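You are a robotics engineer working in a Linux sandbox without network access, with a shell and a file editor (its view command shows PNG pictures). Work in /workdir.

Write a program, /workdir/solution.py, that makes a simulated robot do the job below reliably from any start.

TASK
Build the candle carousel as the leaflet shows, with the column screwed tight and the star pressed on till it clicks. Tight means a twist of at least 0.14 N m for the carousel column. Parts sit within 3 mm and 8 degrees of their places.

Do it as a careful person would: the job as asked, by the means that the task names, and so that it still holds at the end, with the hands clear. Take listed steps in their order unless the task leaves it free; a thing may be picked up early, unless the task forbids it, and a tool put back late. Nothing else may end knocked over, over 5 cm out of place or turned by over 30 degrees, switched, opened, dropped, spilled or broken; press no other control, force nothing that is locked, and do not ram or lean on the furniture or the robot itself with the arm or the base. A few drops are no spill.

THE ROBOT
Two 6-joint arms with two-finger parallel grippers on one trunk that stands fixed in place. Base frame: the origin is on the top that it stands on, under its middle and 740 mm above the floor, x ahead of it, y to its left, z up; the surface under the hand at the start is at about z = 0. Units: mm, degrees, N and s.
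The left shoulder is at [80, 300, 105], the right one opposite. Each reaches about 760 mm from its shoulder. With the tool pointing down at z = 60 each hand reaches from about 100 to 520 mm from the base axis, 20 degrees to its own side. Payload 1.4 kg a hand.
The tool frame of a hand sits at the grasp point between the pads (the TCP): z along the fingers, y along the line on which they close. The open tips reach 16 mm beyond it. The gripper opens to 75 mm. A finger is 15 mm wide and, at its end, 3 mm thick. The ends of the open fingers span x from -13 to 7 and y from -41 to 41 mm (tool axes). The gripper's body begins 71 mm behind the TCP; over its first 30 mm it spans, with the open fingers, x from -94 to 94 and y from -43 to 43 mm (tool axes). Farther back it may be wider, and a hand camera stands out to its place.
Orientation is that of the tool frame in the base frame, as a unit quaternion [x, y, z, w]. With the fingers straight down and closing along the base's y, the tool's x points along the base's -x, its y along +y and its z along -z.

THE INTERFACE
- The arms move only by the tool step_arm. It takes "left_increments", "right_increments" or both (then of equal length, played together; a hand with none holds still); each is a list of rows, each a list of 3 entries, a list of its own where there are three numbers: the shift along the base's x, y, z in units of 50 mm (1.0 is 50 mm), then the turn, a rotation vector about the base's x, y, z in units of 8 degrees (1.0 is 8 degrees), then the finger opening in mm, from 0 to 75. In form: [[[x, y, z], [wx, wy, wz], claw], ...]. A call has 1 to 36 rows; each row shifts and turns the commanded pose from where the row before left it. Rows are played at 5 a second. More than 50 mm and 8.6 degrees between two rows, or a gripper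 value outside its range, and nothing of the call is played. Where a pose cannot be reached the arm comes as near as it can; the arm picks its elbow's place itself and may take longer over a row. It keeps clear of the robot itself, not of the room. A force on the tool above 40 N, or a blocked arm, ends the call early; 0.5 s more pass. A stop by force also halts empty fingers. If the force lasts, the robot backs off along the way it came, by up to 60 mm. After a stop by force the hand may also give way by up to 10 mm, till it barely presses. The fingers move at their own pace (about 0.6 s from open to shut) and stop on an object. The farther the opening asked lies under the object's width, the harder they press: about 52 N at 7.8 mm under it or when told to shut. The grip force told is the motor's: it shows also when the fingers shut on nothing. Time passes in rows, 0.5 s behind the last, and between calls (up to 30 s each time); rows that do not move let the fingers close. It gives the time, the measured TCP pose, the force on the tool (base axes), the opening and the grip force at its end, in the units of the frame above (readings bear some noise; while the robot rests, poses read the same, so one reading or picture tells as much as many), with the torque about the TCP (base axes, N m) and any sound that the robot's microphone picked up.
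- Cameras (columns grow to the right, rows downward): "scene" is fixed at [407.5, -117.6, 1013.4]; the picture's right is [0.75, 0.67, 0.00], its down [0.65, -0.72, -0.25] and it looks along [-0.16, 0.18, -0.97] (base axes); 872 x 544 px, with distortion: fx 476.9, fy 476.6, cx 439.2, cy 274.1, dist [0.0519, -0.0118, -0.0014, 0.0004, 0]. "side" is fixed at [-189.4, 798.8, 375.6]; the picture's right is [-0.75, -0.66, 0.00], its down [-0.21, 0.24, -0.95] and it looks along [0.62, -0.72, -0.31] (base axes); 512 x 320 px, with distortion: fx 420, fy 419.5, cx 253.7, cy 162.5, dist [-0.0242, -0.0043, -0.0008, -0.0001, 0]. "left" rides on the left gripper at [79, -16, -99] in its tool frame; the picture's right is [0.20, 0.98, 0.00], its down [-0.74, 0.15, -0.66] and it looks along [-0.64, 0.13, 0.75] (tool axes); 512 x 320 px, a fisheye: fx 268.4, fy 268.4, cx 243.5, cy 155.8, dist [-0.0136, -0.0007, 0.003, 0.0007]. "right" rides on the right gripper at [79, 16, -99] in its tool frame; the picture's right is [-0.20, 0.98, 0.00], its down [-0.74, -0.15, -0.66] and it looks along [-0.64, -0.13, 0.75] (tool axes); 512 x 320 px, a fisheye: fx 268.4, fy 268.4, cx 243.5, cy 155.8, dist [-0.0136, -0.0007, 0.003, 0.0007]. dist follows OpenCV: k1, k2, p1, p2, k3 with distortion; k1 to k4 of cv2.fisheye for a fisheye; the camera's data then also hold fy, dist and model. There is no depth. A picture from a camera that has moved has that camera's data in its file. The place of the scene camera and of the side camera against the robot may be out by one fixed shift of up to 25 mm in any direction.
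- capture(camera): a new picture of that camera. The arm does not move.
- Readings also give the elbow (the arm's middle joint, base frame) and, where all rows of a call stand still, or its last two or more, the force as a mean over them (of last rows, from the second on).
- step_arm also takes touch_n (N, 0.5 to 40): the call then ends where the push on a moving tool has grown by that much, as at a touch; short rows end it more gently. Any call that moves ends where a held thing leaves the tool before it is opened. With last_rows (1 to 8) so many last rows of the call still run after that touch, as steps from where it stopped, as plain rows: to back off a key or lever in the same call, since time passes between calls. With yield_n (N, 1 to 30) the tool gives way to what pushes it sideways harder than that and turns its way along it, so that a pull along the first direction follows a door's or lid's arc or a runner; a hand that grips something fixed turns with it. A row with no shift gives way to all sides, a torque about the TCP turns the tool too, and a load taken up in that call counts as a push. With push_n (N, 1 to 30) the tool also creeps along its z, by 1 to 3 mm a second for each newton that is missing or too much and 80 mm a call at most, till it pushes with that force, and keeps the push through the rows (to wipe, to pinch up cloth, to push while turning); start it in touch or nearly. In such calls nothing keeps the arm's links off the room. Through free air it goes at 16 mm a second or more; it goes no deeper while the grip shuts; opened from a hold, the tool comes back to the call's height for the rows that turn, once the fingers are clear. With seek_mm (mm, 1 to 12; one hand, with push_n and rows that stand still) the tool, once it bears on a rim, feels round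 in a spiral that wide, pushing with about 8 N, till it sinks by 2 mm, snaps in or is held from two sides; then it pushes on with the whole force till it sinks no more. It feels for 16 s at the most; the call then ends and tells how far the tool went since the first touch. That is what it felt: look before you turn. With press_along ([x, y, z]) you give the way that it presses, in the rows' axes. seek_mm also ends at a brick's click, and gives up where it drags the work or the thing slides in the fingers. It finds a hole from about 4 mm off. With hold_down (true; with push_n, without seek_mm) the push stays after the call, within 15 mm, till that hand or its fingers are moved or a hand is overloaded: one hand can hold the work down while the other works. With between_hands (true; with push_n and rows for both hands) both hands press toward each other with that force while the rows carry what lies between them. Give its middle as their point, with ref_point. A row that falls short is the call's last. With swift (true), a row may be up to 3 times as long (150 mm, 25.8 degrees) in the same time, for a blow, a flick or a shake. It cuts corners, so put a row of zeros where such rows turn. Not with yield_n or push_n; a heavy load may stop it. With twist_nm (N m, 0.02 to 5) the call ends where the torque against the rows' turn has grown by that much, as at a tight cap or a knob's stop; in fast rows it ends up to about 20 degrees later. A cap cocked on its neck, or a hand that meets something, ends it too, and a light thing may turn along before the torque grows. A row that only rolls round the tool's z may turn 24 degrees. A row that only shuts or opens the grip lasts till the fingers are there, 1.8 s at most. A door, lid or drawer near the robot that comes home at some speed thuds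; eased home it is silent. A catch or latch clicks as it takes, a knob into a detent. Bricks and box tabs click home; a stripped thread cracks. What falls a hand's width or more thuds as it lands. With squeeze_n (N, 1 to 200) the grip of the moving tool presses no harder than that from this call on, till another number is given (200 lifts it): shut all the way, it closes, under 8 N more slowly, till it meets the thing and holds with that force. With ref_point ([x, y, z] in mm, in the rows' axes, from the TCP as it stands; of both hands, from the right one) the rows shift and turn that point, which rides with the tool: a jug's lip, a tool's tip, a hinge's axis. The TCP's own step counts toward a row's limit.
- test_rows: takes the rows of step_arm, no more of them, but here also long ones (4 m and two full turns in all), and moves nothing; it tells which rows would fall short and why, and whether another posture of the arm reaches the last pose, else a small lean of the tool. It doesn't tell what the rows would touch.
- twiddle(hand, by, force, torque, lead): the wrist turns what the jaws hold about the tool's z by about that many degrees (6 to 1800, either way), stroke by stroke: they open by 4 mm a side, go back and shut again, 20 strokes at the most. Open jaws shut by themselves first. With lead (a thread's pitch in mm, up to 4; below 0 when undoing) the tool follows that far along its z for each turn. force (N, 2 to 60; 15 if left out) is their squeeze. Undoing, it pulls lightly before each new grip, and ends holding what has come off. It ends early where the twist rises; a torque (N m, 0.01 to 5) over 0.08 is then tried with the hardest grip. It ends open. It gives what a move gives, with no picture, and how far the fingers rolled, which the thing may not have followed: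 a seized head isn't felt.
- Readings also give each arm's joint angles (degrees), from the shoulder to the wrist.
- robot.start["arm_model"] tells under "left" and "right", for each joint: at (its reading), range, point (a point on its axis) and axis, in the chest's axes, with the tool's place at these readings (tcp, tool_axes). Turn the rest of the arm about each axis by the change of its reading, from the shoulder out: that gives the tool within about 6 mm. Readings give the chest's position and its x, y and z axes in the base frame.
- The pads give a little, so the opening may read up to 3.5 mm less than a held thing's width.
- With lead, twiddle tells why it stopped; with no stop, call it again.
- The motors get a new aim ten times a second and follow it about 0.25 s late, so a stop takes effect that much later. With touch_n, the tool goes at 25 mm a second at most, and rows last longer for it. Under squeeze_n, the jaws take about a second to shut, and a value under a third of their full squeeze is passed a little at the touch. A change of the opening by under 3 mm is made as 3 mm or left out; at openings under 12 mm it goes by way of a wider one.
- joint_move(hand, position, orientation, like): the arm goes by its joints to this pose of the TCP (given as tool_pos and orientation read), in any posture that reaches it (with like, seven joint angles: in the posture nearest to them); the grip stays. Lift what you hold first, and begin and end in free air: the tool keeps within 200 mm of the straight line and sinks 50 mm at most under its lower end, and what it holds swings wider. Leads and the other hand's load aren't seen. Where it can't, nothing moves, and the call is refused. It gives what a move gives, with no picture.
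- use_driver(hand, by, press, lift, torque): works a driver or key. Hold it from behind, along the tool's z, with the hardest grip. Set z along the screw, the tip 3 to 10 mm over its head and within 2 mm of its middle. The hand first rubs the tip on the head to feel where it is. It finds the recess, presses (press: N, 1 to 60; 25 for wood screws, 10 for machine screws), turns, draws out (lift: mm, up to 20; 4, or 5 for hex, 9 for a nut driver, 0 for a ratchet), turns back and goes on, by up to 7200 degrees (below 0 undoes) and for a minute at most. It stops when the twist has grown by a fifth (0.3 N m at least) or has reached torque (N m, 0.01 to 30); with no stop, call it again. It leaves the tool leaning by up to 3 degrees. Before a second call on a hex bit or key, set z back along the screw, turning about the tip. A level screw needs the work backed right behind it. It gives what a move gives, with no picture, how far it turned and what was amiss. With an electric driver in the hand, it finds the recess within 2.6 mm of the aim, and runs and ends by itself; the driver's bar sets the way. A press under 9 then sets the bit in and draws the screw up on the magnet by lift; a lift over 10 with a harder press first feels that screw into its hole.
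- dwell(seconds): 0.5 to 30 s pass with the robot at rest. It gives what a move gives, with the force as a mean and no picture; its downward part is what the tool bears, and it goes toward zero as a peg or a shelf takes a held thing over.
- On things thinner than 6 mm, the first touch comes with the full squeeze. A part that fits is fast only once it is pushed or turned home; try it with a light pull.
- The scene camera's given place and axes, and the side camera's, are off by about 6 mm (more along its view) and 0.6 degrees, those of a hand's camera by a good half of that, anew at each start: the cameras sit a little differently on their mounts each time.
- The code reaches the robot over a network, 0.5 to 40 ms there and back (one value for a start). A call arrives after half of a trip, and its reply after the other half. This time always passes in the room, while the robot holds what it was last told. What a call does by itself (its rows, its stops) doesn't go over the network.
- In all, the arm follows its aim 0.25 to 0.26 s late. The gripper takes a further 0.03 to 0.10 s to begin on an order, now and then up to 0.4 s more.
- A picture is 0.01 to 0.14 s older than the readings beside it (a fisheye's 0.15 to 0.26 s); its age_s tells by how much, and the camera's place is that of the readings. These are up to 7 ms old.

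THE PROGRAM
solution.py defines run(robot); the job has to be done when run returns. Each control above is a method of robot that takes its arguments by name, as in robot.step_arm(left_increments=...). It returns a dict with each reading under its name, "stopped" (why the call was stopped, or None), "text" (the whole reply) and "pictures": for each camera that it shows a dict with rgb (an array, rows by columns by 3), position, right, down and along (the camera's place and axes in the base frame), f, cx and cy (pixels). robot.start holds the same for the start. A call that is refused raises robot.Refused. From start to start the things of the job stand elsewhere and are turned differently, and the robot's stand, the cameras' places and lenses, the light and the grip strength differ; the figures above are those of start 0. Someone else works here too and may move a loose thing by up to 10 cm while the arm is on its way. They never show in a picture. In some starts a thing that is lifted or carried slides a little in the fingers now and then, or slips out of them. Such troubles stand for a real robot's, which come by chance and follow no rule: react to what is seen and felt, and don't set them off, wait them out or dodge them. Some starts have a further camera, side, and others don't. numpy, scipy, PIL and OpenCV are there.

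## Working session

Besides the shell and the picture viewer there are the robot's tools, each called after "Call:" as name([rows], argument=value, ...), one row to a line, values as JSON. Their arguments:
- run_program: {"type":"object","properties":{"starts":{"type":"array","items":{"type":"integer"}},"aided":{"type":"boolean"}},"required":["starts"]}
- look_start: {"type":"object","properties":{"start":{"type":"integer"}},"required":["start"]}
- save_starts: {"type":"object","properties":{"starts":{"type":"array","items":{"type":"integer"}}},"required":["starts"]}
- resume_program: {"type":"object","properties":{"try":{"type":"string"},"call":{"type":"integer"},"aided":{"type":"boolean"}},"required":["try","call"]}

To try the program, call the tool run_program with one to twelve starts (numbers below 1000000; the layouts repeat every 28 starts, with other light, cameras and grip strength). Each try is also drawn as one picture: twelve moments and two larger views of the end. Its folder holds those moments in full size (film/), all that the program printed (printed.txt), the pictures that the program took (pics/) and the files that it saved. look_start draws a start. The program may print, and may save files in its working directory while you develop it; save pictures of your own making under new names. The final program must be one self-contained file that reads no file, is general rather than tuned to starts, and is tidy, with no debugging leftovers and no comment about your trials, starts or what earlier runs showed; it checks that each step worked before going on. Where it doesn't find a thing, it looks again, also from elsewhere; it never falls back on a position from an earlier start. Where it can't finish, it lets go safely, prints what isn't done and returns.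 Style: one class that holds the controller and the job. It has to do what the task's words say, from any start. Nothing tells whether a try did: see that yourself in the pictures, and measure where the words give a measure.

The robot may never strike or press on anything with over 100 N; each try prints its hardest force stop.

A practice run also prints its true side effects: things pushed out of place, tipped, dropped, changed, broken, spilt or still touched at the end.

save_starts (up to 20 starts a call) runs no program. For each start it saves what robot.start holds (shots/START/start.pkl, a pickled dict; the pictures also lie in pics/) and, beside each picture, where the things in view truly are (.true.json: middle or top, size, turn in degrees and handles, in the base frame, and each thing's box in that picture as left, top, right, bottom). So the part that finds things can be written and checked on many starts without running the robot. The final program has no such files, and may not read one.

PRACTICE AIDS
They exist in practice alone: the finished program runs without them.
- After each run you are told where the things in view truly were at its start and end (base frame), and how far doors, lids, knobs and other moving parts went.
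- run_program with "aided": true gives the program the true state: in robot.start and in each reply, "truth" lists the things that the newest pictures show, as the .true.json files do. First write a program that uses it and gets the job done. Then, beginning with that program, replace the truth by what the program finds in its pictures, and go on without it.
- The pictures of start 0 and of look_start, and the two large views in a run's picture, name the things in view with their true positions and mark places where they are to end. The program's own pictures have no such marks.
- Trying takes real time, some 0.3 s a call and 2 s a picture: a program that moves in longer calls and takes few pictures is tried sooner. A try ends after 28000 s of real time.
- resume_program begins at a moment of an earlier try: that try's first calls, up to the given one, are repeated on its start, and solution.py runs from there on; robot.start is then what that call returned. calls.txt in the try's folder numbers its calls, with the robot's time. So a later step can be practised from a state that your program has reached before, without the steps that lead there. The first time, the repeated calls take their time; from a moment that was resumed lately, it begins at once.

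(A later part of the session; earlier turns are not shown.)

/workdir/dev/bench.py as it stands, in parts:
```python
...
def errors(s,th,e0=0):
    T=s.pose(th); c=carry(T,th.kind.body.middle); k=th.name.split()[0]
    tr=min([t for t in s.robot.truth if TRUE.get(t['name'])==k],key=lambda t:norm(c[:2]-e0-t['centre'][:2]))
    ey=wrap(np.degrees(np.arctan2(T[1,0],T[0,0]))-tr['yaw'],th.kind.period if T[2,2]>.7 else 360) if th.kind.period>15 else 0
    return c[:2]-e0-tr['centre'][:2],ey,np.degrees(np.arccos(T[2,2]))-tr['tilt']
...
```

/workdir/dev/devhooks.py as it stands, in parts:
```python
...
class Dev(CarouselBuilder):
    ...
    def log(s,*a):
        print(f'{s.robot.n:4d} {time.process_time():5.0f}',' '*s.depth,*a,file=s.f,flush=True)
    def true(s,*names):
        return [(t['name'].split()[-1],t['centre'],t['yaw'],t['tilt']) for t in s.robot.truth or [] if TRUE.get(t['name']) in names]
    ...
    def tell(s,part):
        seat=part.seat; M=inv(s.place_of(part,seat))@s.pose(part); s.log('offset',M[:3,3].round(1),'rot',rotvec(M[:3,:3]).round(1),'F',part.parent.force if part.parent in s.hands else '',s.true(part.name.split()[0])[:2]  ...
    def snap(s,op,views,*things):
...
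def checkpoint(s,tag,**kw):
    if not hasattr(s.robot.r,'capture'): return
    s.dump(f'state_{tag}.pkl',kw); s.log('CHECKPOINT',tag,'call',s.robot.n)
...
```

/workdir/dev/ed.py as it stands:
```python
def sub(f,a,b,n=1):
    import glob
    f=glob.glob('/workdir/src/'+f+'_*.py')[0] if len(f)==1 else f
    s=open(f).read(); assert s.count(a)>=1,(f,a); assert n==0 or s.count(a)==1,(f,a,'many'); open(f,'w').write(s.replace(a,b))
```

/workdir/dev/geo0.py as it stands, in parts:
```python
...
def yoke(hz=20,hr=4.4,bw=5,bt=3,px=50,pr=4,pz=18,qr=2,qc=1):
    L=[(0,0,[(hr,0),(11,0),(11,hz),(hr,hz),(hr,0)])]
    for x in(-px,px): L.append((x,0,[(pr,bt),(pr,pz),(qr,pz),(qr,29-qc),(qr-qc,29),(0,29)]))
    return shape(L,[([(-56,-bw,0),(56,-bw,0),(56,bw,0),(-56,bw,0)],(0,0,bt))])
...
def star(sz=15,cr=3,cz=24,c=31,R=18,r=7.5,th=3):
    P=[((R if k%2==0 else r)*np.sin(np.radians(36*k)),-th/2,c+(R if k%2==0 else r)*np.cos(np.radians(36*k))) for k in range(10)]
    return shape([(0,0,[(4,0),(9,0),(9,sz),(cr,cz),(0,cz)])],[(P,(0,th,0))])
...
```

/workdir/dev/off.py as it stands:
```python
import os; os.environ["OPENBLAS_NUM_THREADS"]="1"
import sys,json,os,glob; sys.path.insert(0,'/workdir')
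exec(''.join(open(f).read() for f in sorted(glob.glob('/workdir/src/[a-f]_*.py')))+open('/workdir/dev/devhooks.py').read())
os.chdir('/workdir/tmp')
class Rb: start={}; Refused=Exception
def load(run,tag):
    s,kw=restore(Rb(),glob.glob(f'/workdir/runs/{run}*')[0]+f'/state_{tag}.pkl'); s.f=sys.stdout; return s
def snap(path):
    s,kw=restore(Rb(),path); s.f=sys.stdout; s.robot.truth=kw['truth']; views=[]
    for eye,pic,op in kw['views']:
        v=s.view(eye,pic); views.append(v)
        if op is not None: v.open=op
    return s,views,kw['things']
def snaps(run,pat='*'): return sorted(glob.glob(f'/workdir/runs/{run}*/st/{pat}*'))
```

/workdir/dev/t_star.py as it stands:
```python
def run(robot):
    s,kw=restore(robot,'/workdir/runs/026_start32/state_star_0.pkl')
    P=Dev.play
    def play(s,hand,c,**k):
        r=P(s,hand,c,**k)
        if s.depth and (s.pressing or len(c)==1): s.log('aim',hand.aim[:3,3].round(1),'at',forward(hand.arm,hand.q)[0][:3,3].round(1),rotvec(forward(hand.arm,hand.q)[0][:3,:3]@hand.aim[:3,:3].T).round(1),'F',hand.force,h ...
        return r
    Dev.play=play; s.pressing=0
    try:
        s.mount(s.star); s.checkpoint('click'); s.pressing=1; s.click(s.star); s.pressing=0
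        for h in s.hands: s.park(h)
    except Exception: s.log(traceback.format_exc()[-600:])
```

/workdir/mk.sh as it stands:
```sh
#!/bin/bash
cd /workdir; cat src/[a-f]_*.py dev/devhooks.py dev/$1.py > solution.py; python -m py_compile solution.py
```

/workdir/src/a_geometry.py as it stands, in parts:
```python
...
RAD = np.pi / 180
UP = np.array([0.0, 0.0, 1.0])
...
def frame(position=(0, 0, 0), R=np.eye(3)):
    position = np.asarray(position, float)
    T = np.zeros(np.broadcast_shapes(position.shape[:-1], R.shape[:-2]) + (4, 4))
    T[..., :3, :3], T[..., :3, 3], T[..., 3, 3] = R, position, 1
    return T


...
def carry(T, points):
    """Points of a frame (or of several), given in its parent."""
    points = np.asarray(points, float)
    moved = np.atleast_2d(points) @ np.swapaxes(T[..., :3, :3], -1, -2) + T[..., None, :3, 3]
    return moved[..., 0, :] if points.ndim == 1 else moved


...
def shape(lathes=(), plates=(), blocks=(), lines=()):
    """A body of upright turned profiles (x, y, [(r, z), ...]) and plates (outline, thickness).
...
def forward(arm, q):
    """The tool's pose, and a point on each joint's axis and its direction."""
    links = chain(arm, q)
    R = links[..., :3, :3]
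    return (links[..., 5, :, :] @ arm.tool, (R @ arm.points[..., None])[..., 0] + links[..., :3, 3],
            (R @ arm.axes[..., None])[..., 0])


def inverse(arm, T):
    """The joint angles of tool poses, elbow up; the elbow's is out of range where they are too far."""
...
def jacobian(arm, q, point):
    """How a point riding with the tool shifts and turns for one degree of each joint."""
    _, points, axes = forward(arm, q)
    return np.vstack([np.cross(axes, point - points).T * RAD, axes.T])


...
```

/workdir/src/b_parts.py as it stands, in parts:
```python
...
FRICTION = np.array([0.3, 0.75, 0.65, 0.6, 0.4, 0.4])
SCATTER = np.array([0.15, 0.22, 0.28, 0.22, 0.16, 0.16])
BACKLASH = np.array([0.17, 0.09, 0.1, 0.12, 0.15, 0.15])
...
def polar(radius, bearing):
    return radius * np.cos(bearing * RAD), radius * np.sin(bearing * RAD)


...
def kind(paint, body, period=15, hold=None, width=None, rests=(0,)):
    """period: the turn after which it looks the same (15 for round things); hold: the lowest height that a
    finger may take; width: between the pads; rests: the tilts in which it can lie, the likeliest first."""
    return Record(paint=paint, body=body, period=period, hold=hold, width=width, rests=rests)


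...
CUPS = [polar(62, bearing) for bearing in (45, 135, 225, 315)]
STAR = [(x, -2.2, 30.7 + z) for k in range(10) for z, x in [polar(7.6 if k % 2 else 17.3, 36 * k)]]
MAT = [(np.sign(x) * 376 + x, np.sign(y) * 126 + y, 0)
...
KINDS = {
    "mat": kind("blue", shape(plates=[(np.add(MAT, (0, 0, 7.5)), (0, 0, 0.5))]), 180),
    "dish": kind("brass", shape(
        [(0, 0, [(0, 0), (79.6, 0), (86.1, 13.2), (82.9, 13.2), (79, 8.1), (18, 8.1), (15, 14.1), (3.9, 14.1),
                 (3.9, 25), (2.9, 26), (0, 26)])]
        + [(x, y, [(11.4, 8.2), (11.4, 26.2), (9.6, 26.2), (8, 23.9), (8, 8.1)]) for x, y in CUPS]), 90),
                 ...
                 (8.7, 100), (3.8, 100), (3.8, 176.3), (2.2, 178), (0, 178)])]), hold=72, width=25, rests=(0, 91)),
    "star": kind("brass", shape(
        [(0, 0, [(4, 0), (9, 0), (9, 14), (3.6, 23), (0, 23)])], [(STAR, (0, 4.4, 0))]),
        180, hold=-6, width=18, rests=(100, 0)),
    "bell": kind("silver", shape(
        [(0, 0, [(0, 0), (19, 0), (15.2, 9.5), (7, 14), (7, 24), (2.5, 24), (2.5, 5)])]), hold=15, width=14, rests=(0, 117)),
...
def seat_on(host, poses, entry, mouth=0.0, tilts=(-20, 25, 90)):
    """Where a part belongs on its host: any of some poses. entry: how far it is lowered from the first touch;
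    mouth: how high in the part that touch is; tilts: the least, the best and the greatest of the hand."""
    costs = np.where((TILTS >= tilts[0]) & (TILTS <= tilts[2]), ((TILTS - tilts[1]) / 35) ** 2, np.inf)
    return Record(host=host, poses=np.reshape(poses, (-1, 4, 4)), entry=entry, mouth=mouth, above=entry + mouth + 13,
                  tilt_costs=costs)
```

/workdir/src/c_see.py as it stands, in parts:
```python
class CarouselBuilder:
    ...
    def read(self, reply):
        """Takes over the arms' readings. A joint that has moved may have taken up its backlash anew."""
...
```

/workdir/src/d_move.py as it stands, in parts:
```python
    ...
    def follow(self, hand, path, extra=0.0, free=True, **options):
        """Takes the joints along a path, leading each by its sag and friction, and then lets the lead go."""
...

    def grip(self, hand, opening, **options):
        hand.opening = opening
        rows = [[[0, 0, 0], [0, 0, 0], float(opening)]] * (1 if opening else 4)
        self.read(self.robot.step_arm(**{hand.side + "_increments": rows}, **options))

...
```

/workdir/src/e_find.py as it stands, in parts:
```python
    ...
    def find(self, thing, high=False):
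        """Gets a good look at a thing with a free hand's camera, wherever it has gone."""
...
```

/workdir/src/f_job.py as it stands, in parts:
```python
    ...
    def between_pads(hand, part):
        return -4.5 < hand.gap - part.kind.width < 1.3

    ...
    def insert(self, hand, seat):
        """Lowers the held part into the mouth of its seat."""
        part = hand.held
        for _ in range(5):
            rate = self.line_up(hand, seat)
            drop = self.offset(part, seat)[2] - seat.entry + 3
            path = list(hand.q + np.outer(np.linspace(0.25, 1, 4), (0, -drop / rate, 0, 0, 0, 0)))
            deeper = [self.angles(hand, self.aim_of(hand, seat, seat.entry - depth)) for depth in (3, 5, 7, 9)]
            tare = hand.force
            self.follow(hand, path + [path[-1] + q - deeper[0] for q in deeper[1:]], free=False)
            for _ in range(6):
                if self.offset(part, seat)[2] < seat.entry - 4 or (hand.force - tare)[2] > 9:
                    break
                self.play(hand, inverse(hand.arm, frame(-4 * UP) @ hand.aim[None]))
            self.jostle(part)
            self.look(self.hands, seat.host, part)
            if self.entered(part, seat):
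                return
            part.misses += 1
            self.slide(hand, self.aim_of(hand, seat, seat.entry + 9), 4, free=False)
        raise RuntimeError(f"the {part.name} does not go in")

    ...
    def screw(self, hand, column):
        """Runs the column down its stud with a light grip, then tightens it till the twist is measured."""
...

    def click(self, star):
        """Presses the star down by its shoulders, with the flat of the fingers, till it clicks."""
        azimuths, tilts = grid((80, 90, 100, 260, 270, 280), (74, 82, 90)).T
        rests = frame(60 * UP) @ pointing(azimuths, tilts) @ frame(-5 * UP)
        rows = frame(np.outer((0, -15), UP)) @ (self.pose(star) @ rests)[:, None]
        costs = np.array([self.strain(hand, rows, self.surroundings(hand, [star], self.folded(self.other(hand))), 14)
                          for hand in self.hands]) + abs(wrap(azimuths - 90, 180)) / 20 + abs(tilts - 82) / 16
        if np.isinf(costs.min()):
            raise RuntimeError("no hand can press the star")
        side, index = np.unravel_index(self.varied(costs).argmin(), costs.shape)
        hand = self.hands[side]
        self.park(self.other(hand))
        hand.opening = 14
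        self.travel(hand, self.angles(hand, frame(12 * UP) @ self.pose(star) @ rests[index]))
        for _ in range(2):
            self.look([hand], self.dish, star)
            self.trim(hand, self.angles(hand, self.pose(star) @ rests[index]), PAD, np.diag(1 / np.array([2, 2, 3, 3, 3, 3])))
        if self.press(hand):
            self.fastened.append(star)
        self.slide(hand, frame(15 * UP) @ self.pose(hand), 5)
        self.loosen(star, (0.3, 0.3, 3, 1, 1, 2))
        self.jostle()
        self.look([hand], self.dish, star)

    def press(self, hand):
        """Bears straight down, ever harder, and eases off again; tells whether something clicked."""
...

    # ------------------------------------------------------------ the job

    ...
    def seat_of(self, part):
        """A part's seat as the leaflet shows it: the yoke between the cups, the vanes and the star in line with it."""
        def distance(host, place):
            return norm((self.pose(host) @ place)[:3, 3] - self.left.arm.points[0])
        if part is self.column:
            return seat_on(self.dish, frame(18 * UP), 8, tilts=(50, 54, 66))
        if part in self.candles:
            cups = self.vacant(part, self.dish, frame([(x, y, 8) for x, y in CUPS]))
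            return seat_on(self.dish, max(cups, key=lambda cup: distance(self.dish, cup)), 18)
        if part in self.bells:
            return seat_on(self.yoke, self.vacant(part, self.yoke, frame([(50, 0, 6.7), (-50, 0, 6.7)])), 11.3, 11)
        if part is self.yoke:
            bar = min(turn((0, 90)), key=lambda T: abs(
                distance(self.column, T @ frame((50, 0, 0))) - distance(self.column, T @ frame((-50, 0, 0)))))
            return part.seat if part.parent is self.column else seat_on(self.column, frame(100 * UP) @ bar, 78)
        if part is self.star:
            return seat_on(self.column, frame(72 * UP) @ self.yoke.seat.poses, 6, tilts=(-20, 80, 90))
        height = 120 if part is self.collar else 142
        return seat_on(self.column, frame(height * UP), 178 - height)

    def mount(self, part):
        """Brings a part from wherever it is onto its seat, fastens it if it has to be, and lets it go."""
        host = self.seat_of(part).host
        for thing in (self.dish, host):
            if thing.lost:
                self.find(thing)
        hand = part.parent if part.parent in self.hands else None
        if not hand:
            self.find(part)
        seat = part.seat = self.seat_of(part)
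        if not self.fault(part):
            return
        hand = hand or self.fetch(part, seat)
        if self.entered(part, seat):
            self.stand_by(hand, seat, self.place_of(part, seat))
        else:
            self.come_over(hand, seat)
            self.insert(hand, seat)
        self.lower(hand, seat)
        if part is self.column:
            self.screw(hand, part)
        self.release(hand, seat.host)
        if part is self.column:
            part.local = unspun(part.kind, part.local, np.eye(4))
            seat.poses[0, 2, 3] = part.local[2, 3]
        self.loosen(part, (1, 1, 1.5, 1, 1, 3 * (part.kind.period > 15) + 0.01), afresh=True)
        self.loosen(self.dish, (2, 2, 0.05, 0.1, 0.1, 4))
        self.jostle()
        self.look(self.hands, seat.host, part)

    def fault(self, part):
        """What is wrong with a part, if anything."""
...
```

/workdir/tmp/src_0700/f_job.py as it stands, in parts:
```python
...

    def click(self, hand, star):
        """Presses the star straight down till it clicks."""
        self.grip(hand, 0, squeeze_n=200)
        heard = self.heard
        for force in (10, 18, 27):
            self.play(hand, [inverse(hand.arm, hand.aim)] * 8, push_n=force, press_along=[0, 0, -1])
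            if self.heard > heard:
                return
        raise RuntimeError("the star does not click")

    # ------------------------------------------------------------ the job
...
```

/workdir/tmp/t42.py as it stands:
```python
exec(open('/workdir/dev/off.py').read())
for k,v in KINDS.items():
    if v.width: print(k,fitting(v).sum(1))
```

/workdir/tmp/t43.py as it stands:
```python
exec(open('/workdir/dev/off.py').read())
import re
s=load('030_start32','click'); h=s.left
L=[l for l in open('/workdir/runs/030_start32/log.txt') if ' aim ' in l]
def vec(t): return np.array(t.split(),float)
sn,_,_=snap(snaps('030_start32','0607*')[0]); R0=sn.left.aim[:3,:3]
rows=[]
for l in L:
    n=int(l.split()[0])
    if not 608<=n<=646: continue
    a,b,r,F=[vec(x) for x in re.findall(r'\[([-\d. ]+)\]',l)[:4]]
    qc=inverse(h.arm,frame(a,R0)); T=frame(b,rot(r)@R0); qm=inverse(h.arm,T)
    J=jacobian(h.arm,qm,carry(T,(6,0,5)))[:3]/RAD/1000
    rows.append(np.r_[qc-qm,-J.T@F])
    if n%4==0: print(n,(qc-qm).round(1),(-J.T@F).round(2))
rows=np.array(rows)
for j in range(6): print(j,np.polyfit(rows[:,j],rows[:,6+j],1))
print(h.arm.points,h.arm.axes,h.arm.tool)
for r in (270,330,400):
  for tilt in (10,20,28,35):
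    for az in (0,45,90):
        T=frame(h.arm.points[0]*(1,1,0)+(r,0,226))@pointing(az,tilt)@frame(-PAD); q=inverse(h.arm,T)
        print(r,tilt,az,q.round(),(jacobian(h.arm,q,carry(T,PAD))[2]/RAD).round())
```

```bash
cd /workdir && sed -i 's/h=s.left/h=s.right/; s/sn.left.aim/sn.right.aim/; /^print(h.arm.points/,$d' tmp/t43.py && python tmp/t43.py; python - <<'E'
exec(open('/workdir/dev/off.py').read())
for r,t in (('026_start32','star_0'),('026_start9','candle4_0')):
    s=load(r,t)
    for h in s.hands: print(h.lag.T,h.errors[1])
E
```

```text
608 [-0.6 -0.   0.4 -0.5 -0.5 -0.1] [ 0.17  0.23  0.7   0.36 -0.15  0.05]
612 [-0.6  0.3  0.3 -0.6 -0.5 -0.2] [ 0.41  0.4   0.65  0.3  -0.16  0.05]
616 [-0.5  0.7  0.9  0.6 -0.5 -0.1] [-0.19  1.28  1.65  0.74  0.08 -0.  ]
620 [-0.6  1.4  1.2  2.3 -0.5 -0.1] [-0.26  2.01  1.94  0.85  0.24 -0.05]
624 [-0.6  1.7  1.7  4.1 -0.3 -0.1] [-0.4   2.09  2.13  0.96  0.24 -0.04]
628 [-0.4  2.4  1.9  5.8  0.2 -0.2] [-0.    3.22  3.22  1.49  0.14 -0.  ]
632 [-0.7  3.   2.3  7.   0.4 -0.2] [-0.14  3.97  3.78  1.8   0.22 -0.02]
636 [-0.6  3.4  2.6  9.2  0.7 -0.4] [-0.2   4.62  4.17  2.06  0.26 -0.02]
640 [-0.7  3.7  3.1 10.6  0.8 -0.5] [-0.15  4.8   4.59  2.29  0.11  0.03]
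644 [-0.7  3.7  3.4 12.5  0.7 -0.5] [-0.14  5.55  5.14  2.66  0.08  0.05]
0 [0.84 0.38]
1 [1.3  0.32]
2 [1.34 0.56]
3 [0.17 0.54]
4 [0.15 0.13]
5 [-0.02 -0.01]
[[ 0.07  0.05  0.37  0.02  0.18  0.08]
 [ 0.    0.06 -0.03  0.07  0.06  0.  ]
 [ 0.53  0.44  0.62  0.73  0.49  0.29]] [ 0.    0.05  0.1   0.23  0.44 -0.  ]
[[ 0.19 -0.06  0.61 -0.09  0.23  0.43]
 [ 0.    0.04 -0.05  0.11 -0.06 -0.  ]
 [ 0.5   0.73  0.7   0.8   0.77  0.53]] [0.   0.05 0.05 0.17 0.08 0.  ]
[[ 0.05  0.27 -0.44  0.47  0.05  0.06]
 [ 0.   -0.01  0.03 -0.01  0.06  0.  ]
 [ 0.32  0.53  0.68  0.72  0.57  0.3 ]] [0.   0.01 0.05 0.06 0.14 0.  ]
[[ 0.15 -0.24  0.01  0.17  0.16  0.08]
 [ 0.    0.05  0.04  0.14  0.03 -0.  ]
 [ 0.48  0.91  0.63  0.58  0.42  0.48]] [ 0.    0.05  0.09  0.12  0.13 -0.  ]
```

```bash
cd /workdir
python - <<'E'
exec(open('dev/ed.py').read())
a=open('src/f_job.py').read(); i=a.index('    def click('); j=a.index('    # ------------------------------------------------------------ the job')
a=a[:i]+'''    def click(self, hand, star):
        """Presses the star straight down, ever harder, till it clicks."""
        self.grip(hand, 0, squeeze_n=200)
        clicks = self.clicks
        self.press(hand, star.local[:3, 3], range(4, 37, 3), lambda: self.clicks > clicks)
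        self.follow(hand, [hand.q], free=False)
        if self.clicks > clicks:
            self.fastened.append(star)

'''+a[j:]
open('src/f_job.py','w').write(a)
sub('d','''    def grip(self, hand, opening''','''    def press(self, hand, point, forces, done):
        """Bears straight down at a point of the hand with one force after another, till a test is passed.

        Each joint is led by as much as it gives under its share, so that the hand keeps its attitude.
        """
        offset, sag, friction = hand.lag.T
        rest = hand.q - offset - sag * hand.loads
        levers = jacobian(hand.arm, hand.q, carry(forward(hand.arm, hand.q)[0], point))[2] / RAD / 1000
        for force in forces:
            lead = -levers * force / STIFFNESS
            command = np.clip(rest + lead + np.clip(lead, -friction, friction) / 2, *hand.arm.limits + [[1], [-1]])
            if done() or self.play(hand, [command] * 2):
                return

    def grip(self, hand, opening''')
sub('b','SCATTER = ','STIFFNESS = np.array([1.4, 1.4, 1.4, 0.175, 0.175, 0.175])  # N m a degree\nSCATTER = ')
sub('f','''            tare = hand.force
''','')
sub('f','''            for _ in range(6):
                if self.offset(part, seat)[2] < seat.entry - 4 or (hand.force - tare)[2] > 9:
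                    break
                self.play(hand, inverse(hand.arm, frame(-4 * UP) @ hand.aim[None]))
''','''            self.press(hand, carry(part.local, seat.mouth * UP), (3, 5, 8), lambda: self.offset(part, seat)[2] < seat.entry - 4)
''')
sub('b','''    "star": kind("brass", shape(
        [(0, 0, [(4, 0), (9, 0), (9, 14), (3.6, 23), (0, 23)])], [(STAR, (0, 4.4, 0))]),
        180, hold=-6, width=18, rests=(100, 0)),
''','''    "star": kind("brass", STAR, 180, hold=-6, width=18, rests=(100, 0)),
    "star by its faces": kind("brass", STAR, 180, hold=25.5, width=4.4, rests=(100, 0)),
''')
sub('b','''STAR = [(x, -2.2, 30.7 + z) for k in range(10) for z, x in [polar(7.6 if k % 2 else 17.3, 36 * k)]]''',
'''STAR = shape([(0, 0, [(4, 0), (9, 0), (9, 14), (3.6, 23), (0, 23)])],
             [([(x, -2.2, 30.7 + z) for k in range(10) for z, x in [polar(7.6 if k % 2 else 17.3, 36 * k)]], (0, 4.4, 0))])''')
sub('f','''        if part is self.star:
            return seat_on(self.column, frame(72 * UP)''','''        if part.kind is KINDS["star by its faces"]:
            return seat_on(self.column, frame(66 * UP) @ self.yoke.seat.poses, 12, tilts=(35, 48, 74))
        if part is self.star:
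            return seat_on(self.column, frame(72 * UP)''')
sub('f','''            self.find(part)
        seat = part.seat''','''            self.find(part)
            if part is self.star:
                part.kind = KINDS["star by its faces" if part.parent is self.column else "star"]
        seat = part.seat''')
sub('f','''            self.screw(hand, part)
''','''            self.screw(hand, part)
        if part.kind is KINDS["star by its faces"]:
            self.click(hand, part)
''')
sub('dev/devhooks.py',"s.true(part.name.split()[0])[:2]","s.true(part.name.split()[0])[:2]")
sub('dev/t_star.py',"s.mount(s.star); s.checkpoint('click'); s.pressing=1; s.click(s.star); s.pressing=0","s.mount(s.star); s.checkpoint('click'); s.mount(s.star); s.log(s.fault(s.star))")
sub('dev/t_star.py',"len(c)==1","len(c)==2 and (c[0]==c[1]).all()")
E
sed -i 's/if v.width: print(k,fitting(v).sum(1))/if "star" in k: print(k,fitting(v).sum(1),np.flatnonzero(fitting(v)[12]))/' tmp/t42.py; python tmp/t42.py; ./mk.sh t_star
```

```text
star [24 24 24  6  6  6  6  6  6  6  6  6  6  6 14 24 24] [ 0  1 11 12 13 23]
star by its faces [0 2 2 2 2 2 2 2 2 2 2 2 2 2 2 2 2] [ 0 12]
```

```bash
cd /workdir && python - <<'E'
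exec(open('dev/ed.py').read())
sub('f','return -4.5 < hand.gap - part.kind.width < 1.3','return max(part.kind.width - 4.5, 0.6) < hand.gap < part.kind.width + 1.3')
E
./mk.sh t_star
```

```text
(no output)
```

Call:
resume_program(try="026_start32", call=547, aided=true)

```text
start 32: the program ran to its end; ended at 1081 s after 75 calls; force stops 0; side effects: none; picture: runs/031_start32/film.png
truly, at the start (base frame, mm): carousel dish middle [330.0, 1.0, 21.0], turned -90.0 degrees; short red candle middle [262.0, 317.0, 51.0], turned -90.0 degrees; short red candle middle [262.0, 273.0, 51.0], turned -90.0 degrees; short red candle middle [261.0, 229.0, 51.0], turned -90.0 degrees; short red candle middle [261.0, 185.0, 51.0], turned -90.0 degrees; bell yoke middle [293.0, -137.0, 23.0], turned 171.0 degrees; chime bell middle [189.0, -14.0, 20.0], turned 27.0 degrees; chime bell middle [312.0, -394.0, 20.0], turned 174.0 degrees; carousel collar middle [370.0, 261.0, 19.0], turned -180.0 degrees; vane wheel middle [441.0, -266.0, 20.0], turned 29.0 degrees; carousel column middle [419.0, -145.0, 97.0], turned -90.0 degrees; top star middle [361.0, 338.0, 15.0], turned 41.0 degrees; candle rack middle [262.0, 251.0, 18.0], turned -90.0 degrees; carousel leaflet middle [588.0, 200.0, 133.0], turned -90.0 degrees; blue prep board middle [330.0, 1.0, 4.0], turned -90.0 degrees
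truly, at the end (base frame, mm): carousel dish middle [331.0, 0.0, 21.0], turned -91.0 degrees; short red candle middle [288.0, 45.0, 54.0], turned -168.0 degrees; short red candle middle [376.0, 43.0, 54.0], turned -47.0 degrees; short red candle middle [286.0, -43.0, 54.0], turned -122.0 degrees; short red candle middle [373.0, -45.0, 54.0], turned -107.0 degrees; bell yoke middle [331.0, 0.0, 137.0], turned 175.0 degrees; chime bell middle [282.0, 4.0, 141.0], turned 38.0 degrees; chime bell middle [382.0, -4.0, 141.0], turned -143.0 degrees; carousel collar middle [332.0, 0.0, 153.0], turned 165.0 degrees; vane wheel middle [331.0, 1.0, 176.0], turned 90.0 degrees; carousel column middle [331.0, 0.0, 111.0], turned -73.0 degrees; top star middle [331.0, 0.0, 215.0], turned -1.0 degrees; candle rack middle [261.0, 251.0, 18.0], turned -90.0 degrees; carousel leaflet middle [588.0, 200.0, 133.0], turned -90.0 degrees
```

```bash
cd /workdir; sed -n '/> insert/,$p' runs/031_start32/log.txt | sed 's/\.0\([] ,]\)/\1/g; s/  */ /g' | cut -c1-190
```

```text
 568 7 > insert left hand
 570 8 look column:0.50/69 star:0.62/189 candle 3:0.26/8 sur 5
 570 8 offset [-1.6 0.1 18.8] rot [ 0.5 0.2 -0.2] F [-0.3 0.7 -1.6] [('star', [330, 0, 237], -4, 1)]
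 571 8 trim [-1.8 1.6 -2.6 -0.7 -0.8 0.1] -> [ 0.2 -0.5 0.2 -0.3 -0.1 -0. ] 1
 573 8 look column:0.55/45 star:0.59/175 candle 3:0.21/8 sur 2
 573 8 offset [-2.2 0.9 11.8] rot [ 0.1 -0.7 -0.1] F [ 1.3 -0.9 -0.9] [('star', [328, 1, 230], -4, 1)]
 573 8 trim [ 0.8 -0.3 0.2 -0.5 -0.2 0. ] -> 0
 575 8 aim [336.6 8.4 181.8] at [338.8 5.8 197.1] [-1.7 -3.5 -0.6] F [-0.2 0.5 3.4] 17.2 [('star', [331, -1, 219], -4, 1)] ([331, 0, 21], -91, 0)
 577 9 look column:0.48/32 star:0.64/142 candle 3:0.28/8 sur 4
 577 9 offset [-0.6 -0.2 0.8] rot [ 1. 0.6 -0.4] F [-0.2 0.5 3.4] [('star', [331, -1, 219], -4, 1)]
 577 9 > lower left hand
 580 9 look column:0.42/32 star:0.62/134 candle 3:0.29/8 sur 3
 580 9 offset [-0.5 -0.4 1.1] rot [-0.1 -1. -0.8] F [-2.2 2.2 -0.5] [('star', [331, 0, 219], -4, 1)]
 580 9 > release left hand column
 584 10 look column:0.48/32 star:0.69/238 candle 3:0.29/8 sur 6
 584 10 offset [-0.5 -0.1 -1.8] rot [ 0.3 -0. -2. ] F [('star', [331, 0, 216], -5, 0)]
 584 10 CHECKPOINT click call 584
 584 10 > mount star
 584 10 > find star
 587 10 look star:0.71/123 sur 2
 587 10 plan star left tilt 50 stop None
 587 10 > pick left hand star
 590 11 recover star True [0.68 0.68 0.68] 145 moved [ 0.2 -0.2 0. ] [-0. -0.2 -2.3]
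 590 12 look star:0.70/145 sur 1
 592 12 look star:0.64/176 bell 2:0.17/7 sur 1
 595 12 trim [ 1.6 0.3 -2.7 0.1 0.1 0. ] -> [ 0.2 -0.1 -0.1 -0.2 -0. -0. ] 2
 596 13 look star:0.59/196 collar:0.24/6 bell 2:0.14/7 sur 1
 597 13 grip star gap 5.6 pad in part [ 0.3 0. 33.3]
 600 13 look column:0.62/50 sur 3
 600 13 offset [-0.1 -0. -0.3] rot [-0.1 0.2 0. ] F [('column', [331, 0, 111], -73, 0)]
 600 13 > lower left hand
 603 14 look column:0.60/50 star:0.61/211 sur 2
 603 14 offset [ 0. -0.3 4.1] rot [-0.2 -0.8 -0.4] F [ 0.1 -2. 2.9] [('star', [331, 0, 216], -1, 1)]
 603 14 > click left hand star
 605 14 aim [316.3 5.1 216.2] at [324.6 0.3 235. ] [-3.2 -3.7 1.1] F [-1.4 3.3 0.8] 4.8 [('star', [331, 0, 216], -1, 1)] ([331, 0, 21], -91, 0)
 606 14 aim [310.5 7.8 203.6] at [323.8 -0.2 234.2] [-5.1 -6. 1.5] F [-0.2 0.3 6.1] 4.8 [('star', [331, 0, 216], -1, 1)] ([331, 0, 21], -91, 0)
 607 14 reply ['heard: snap']
 607 14 aim [304.3 11. 191.4] at [323.7 0.3 232.8] [-7. -8.5 2. ] F [ 0.5 -0.9 11.2] 4.8 [('star', [331, 0, 215], -1, 1)] ([331, 0, 21], -91, 0)
 608 14 aim [297.8 14.7 179.9] at [323. 0.8 231.8] [ -8.7 -10.9 2.3] F [ 0.4 0.2 12.9] 4.8 [('star', [331, 0, 215], -1, 1)] ([331, 0, 21], -91, 0)
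 609 14 aim [291. 18.8 168.9] at [322.5 0.5 231.4] [-10.6 -13.5 2.6] F [ 1. 0.4 15. ] 4.8 [('star', [330, 0, 215], -1, 1)] ([331, 0, 21], -91, 0)
 610 14 aim [284. 23.3 158.5] at [321.8 0.2 230.6] [-12.4 -16.1 2.8] F [ 0.2 2.9 15.8] 4.8 [('star', [330, 0, 215], -1, 1)] ([331, 0, 21], -91, 0)
 611 14 aim [276.7 28.2 148.7] at [321.6 -0. 225.5] [-13.5 -18.3 2.9] F [ 1.4 1.5 19.3] 4.8 [('star', [331, 0, 215], -1, 1)] ([331, 0, 21], -91, 0)
 612 14 aim [269.1 33.4 139.7] at [321.9 0.2 224.2] [-15.2 -20.9 3. ] F [ 1.6 -1.6 22.1] 4.8 [('star', [331, 0, 215], -1, 1)] ([331, 0, 21], -91, 0)
 613 14 aim [261.4 38.9 131.3] at [322. 0.4 223.7] [-17.1 -23.6 3.1] F [ 0.8 -1.8 27.5] 4.8 [('star', [331, 0, 215], -1, 1)] ([331, 0, 21], -91, 0)
 614 14 aim [253.5 44.7 123.7] at [321.7 0.3 223.3] [-18.9 -26.3 3.1] F [ 0.4 0.4 27.8] 4.8 [('star', [331, 0, 215], -1, 1)] ([331, 0, 21], -91, 0)
 615 14 aim [245.5 50.6 116.7] at [321.1 -0.2 222.7] [-20.7 -29. 2.9] F [ 1.8 -0.1 31.9] 4.8 [('star', [331, 0, 215], -1, 1)] ([331, 0, 21], -91, 0)
 616 14 > release left hand column
 620 15 look column:0.61/47 star:0.72/254 sur 2
 620 15 offset [-0.7 -0.4 2.9] rot [ 0.1 0.2 -1.3] F [('star', [331, 0, 215], -1, 0)]
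 620 15 is not fast
```

```bash
cd /workdir; grep -h "reply" runs/0{17,18,23,26}*/log.txt | sed 's/^ *[0-9]* *[0-9]* *//' | cut -c1-110 | sort | uniq -c | sort -rn | head -12; sed -n '/CHECKPOINT yoke_0/,/CHECKPOINT star_0/p' runs/026_start32/log.txt | grep -v -e ' trim ' -e ' look ' | sed 's/\.0\([] ,]\)/\1/g; s/  */ /g; s/ F \[[^]]*\]//' | cut -c1-130
```

```text
      2 reply ["left hand out of reach, approached as far as the arm can: row 2 (row 2: the arm would meet the robot's
      2 reply ["left hand out of reach, approached as far as the arm can: row 19 (row 19: the arm would meet the robot
      2 reply ["left hand out of reach, approached as far as the arm can: row 18 (row 18: the arm would meet the robot
      1 reply ['stopped in row 1 (left hand): the held thing left the tool']
 356 79 CHECKPOINT yoke_0 call 356
 356 79 > mount yoke
 356 79 > find yoke
 359 83 hunt yoke right True [0.88 0.88 0.89 0.33 0.64] [ 293. -137. 23.] yaw 171 tilt 0 TRUE ([293, -137, 23], 171, 0)
 359 83 plan yoke left tilt 35 stop None
 359 83 > pick left hand yoke
 362 84 recover yoke True [0.71 0.71 0.71] 316 moved [0.1 1.2 0. ] [ 0.2 -0. 0.5]
 368 85 grip yoke gap 20.8 pad in part [ 0.4 -0.4 13.1]
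 368 85 > lift left hand
 370 85 > come_over left hand
 375 85 offset [-0.1 -0.1 -0.3] rot [-0.1 0.2 0. ], -73, 0)]
 376 86 > insert left hand
 378 86 offset [ 1.3 -1. 88.4] rot [-0.3 -0.1 -0.1] [('yoke', [330, 1, 225], 178, 1)]
 381 86 offset [ 1. -1.4 85. ] rot [-0.2 0.1 0. ] [('yoke', [330, 2, 221], 178, 1)]
 384 87 offset [-0.7 -0. 70.8] rot [-1. -0.8 0.1] [('yoke', [332, 0, 207], 178, 2)]
 384 87 > lower left hand
 387 87 offset [-0.6 0.2 45.9] rot [-0.5 -0.2 -0.1] [('yoke', [331, 0, 182], 178, 1)]
 390 87 offset [ 0.3 0.5 21.2] rot [-0.2 -0.1 -0. ] [('yoke', [331, 0, 158], 179, 1)]
 393 88 offset [-0.6 0.1 0.9] rot [-0.3 -0. -0. ] [('yoke', [331, 0, 137], 179, 1)]
 393 88 > release left hand column
 397 88 offset [-0.4 -0.1 0.6] rot [-0.4 0.3 0. ], 179, 0)]
 397 88 CHECKPOINT bell_0 call 397
 397 88 > mount bell
 397 88 > find bell
 400 91 hunt bell right True [0.84 0.84 0.44 0.49 0.38] [188. -15. 21.] yaw 0 tilt 0 TRUE ([189, -14, 20], 27, 0)
 400 92 plan bell left tilt 28 stop None
 400 92 > pick left hand bell
 403 92 recover bell True [0.73 0.74 0.74] 138 moved [0.7 0.4 0.3] [-0.6 -0.3 0.2]
 410 93 grip bell gap 12.8 pad in part [-0.2 0.7 21.6]
 410 93 > lift left hand
 412 93 > come_over left hand
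 417 94 offset [-0.4 -0.2 0.6] rot [ 0.4 0.1 -0.2], 179, 0)]
 418 94 > insert left hand
 420 94 offset [-1.3 0.4 32.1] rot [ 0.6 0.1 -0. ] [('bell', [281, 1, 174], 40, 0), ('bell', [312, -394, 20], 174, 0)]
 424 95 offset [-0.4 0.3 19.9] rot [-0.4 -0.8 -0. ] [('bell', [281, 2, 161], 39, 1), ('bell', [312, -394, 20], 174, 0)]
 427 95 offset [-0.8 -0. 5.3] rot [ 0.9 -0.1 0. ] [('bell', [281, 1, 147], 39, 0), ('bell', [312, -394, 20], 174, 0)]
 427 95 > lower left hand
 430 96 offset [-0.2 -0.4 0.3] rot [ 0.2 1.5 -0. ] [('bell', [281, 2, 140], 40, 1), ('bell', [312, -394, 20], 174, 0)]
 430 96 > release left hand yoke
 434 96 offset [-0.2 -0.2 -0.1] rot [ 0.4 0.6 -0. ], 40, 4), ('bell', [312, -394, 20], 174, 0)]
 434 96 CHECKPOINT bell2_0 call 434
 434 96 > mount bell 2
 434 96 > find bell 2
 437 99 hunt bell 2 right True [0.8 0.77 0.23 0.8 0.34] [ 313. -395. 20.] yaw -0 tilt 1 TRUE ([312, -394, 20], 174, 0)
 437 99 plan bell 2 right tilt 20 stop None
 437 99 > pick right hand bell 2
 439 99 recover bell 2 True [0.78 0.77 0.78] 134 moved [-0.8 -0.7 0.1] [-0.3 -0.3 -0.3]
 445 100 grip bell 2 gap 12.8 pad in part [-0.4 0.1 20.4]
 445 100 > lift right hand
 447 100 > come_over right hand
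 452 101 offset [-0.6 -0.1 0.9] rot [ 0.3 3.7 -1. ], 178, 4)]
 453 101 > insert right hand
 455 101 offset [ 1.6 -1.3 29.5] rot [ 0.1 1. -0. ] [('bell', [281, 2, 139], 40, 4), ('bell', [381, -1, 174], -142, 4)]
 459 102 offset [-0.1 -0.2 18.6] rot [ 0.3 0.6 -0. ] [('bell', [281, 2, 139], 40, 4), ('bell', [379, -2, 163], -143, 4)]
 462 102 offset [0.4 0.4 7.7] rot [-1.4 0.1 0. ] [('bell', [282, 1, 141], 41, 0), ('bell', [381, 0, 151], -143, 3)]
 462 102 > lower right hand
 465 103 offset [ 0.5 -1.3 -0.3] rot [-1.2 -1.2 -0. ] [('bell', [282, 4, 142], 38, 1), ('bell', [382, -4, 141], -143, 2)]
 465 103 > release right hand yoke
 469 103 offset [ 0.4 -0.6 -0.3] rot [-0.3 -0. -0. ], 38, 0), ('bell', [382, -4, 141], -143, 0)]
 469 103 CHECKPOINT collar_0 call 469
 469 103 > mount collar
 469 103 > find collar
 472 105 hunt collar left True [0.61 0.34 0.32 0.19 0.31] [369. 261. 19.] yaw 0 tilt 0 TRUE ([370, 261, 19], -180, 0)
 472 105 plan collar right tilt 50 stop None
 472 105 > pick right hand collar
 475 106 recover collar True [0.83 0.82 0.83] 78 moved [ 0.9 0.4 -0. ] [0.1 0. 0.5]
 484 107 grip collar gap 17.2 pad in part [-0.6 -1. 14.9]
 484 107 > lift right hand
 486 107 > come_over right hand
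 491 107 offset [-0.1 -0. -0.3] rot [-0.1 0.1 0. ], -73, 0)]
 492 107 > insert right hand
 494 108 offset [ 0.4 -1. 66.7] rot [-0.8 0.5 0. ] [('collar', [331, -1, 219], 164, 1)]
 497 108 offset [-2.2 -1.9 66.1] rot [ 0.3 0.4 -0. ] [('collar', [328, -1, 219], 165, 1)]
 500 109 offset [-0.8 -2.5 66.1] rot [ 0.1 0.2 -0. ] [('collar', [329, -2, 219], 165, 1)]
 503 109 offset [-0.1 -0.5 48.7] rot [-1.3 0.9 0. ] [('collar', [331, 0, 201], 165, 1)]
 503 109 > lower right hand
 506 110 offset [-0.6 0.4 22.7] rot [-0.3 -0.3 -0. ] [('collar', [330, 1, 176], 165, 0)]
 509 110 offset [0.6 0.4 0.4] rot [ 0.4 0.3 -0. ] [('collar', [332, 0, 154], 165, 1)]
 509 110 > release right hand column
 513 111 offset [0.7 0.7 0.3] rot [ 0.1 0.4 -0. ], 165, 0)]
 513 111 CHECKPOINT wheel_0 call 513
 513 111 > mount wheel
 513 111 > find wheel
 516 113 hunt wheel right True [0.66 0.67 0.26 0.68 0.63] [ 440. -267. 20.] yaw 30 tilt 0 TRUE ([441, -266, 20], 29, 0)
 516 113 plan wheel right tilt 35 stop None
 516 113 > pick right hand wheel
 518 113 recover wheel True [0.57 0.58 0.56] 505 moved [-0.9 0.3 0. ] [ 0.2 0.2 -1. ]
 524 114 grip wheel gap 19.2 pad in part [-0.5 0.3 18.4]
 524 114 > lift right hand
 526 114 > come_over right hand
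 531 115 offset [-0.1 -0. -0.3] rot [-0.1 0.1 0. ], -73, 0)]
 532 115 > insert right hand
 534 115 offset [-1.8 -3. 50.6] rot [ 0.1 0.1 -0.5] [('wheel', [335, -1, 227], 89, 0)]
 537 115 offset [-1.1 1. 42.6] rot [ 0.6 -0.3 0.8] [('wheel', [330, 0, 219], 90, 1)]
 540 116 offset [-1. 0.6 27.2] rot [1.8 1. 0.7] [('wheel', [331, 0, 204], 90, 2)]
 540 116 > lower right hand
 543 116 offset [-0.2 0.2 -0.1] rot [-0.3 -0.2 -0.3] [('wheel', [331, 1, 176], 89, 0)]
 543 116 > release right hand column
 547 117 offset [ 0.1 0.3 -0.1] rot [-0.3 -0.4 -0. ], 89, 0)]
 547 117 CHECKPOINT star_0 call 547
```

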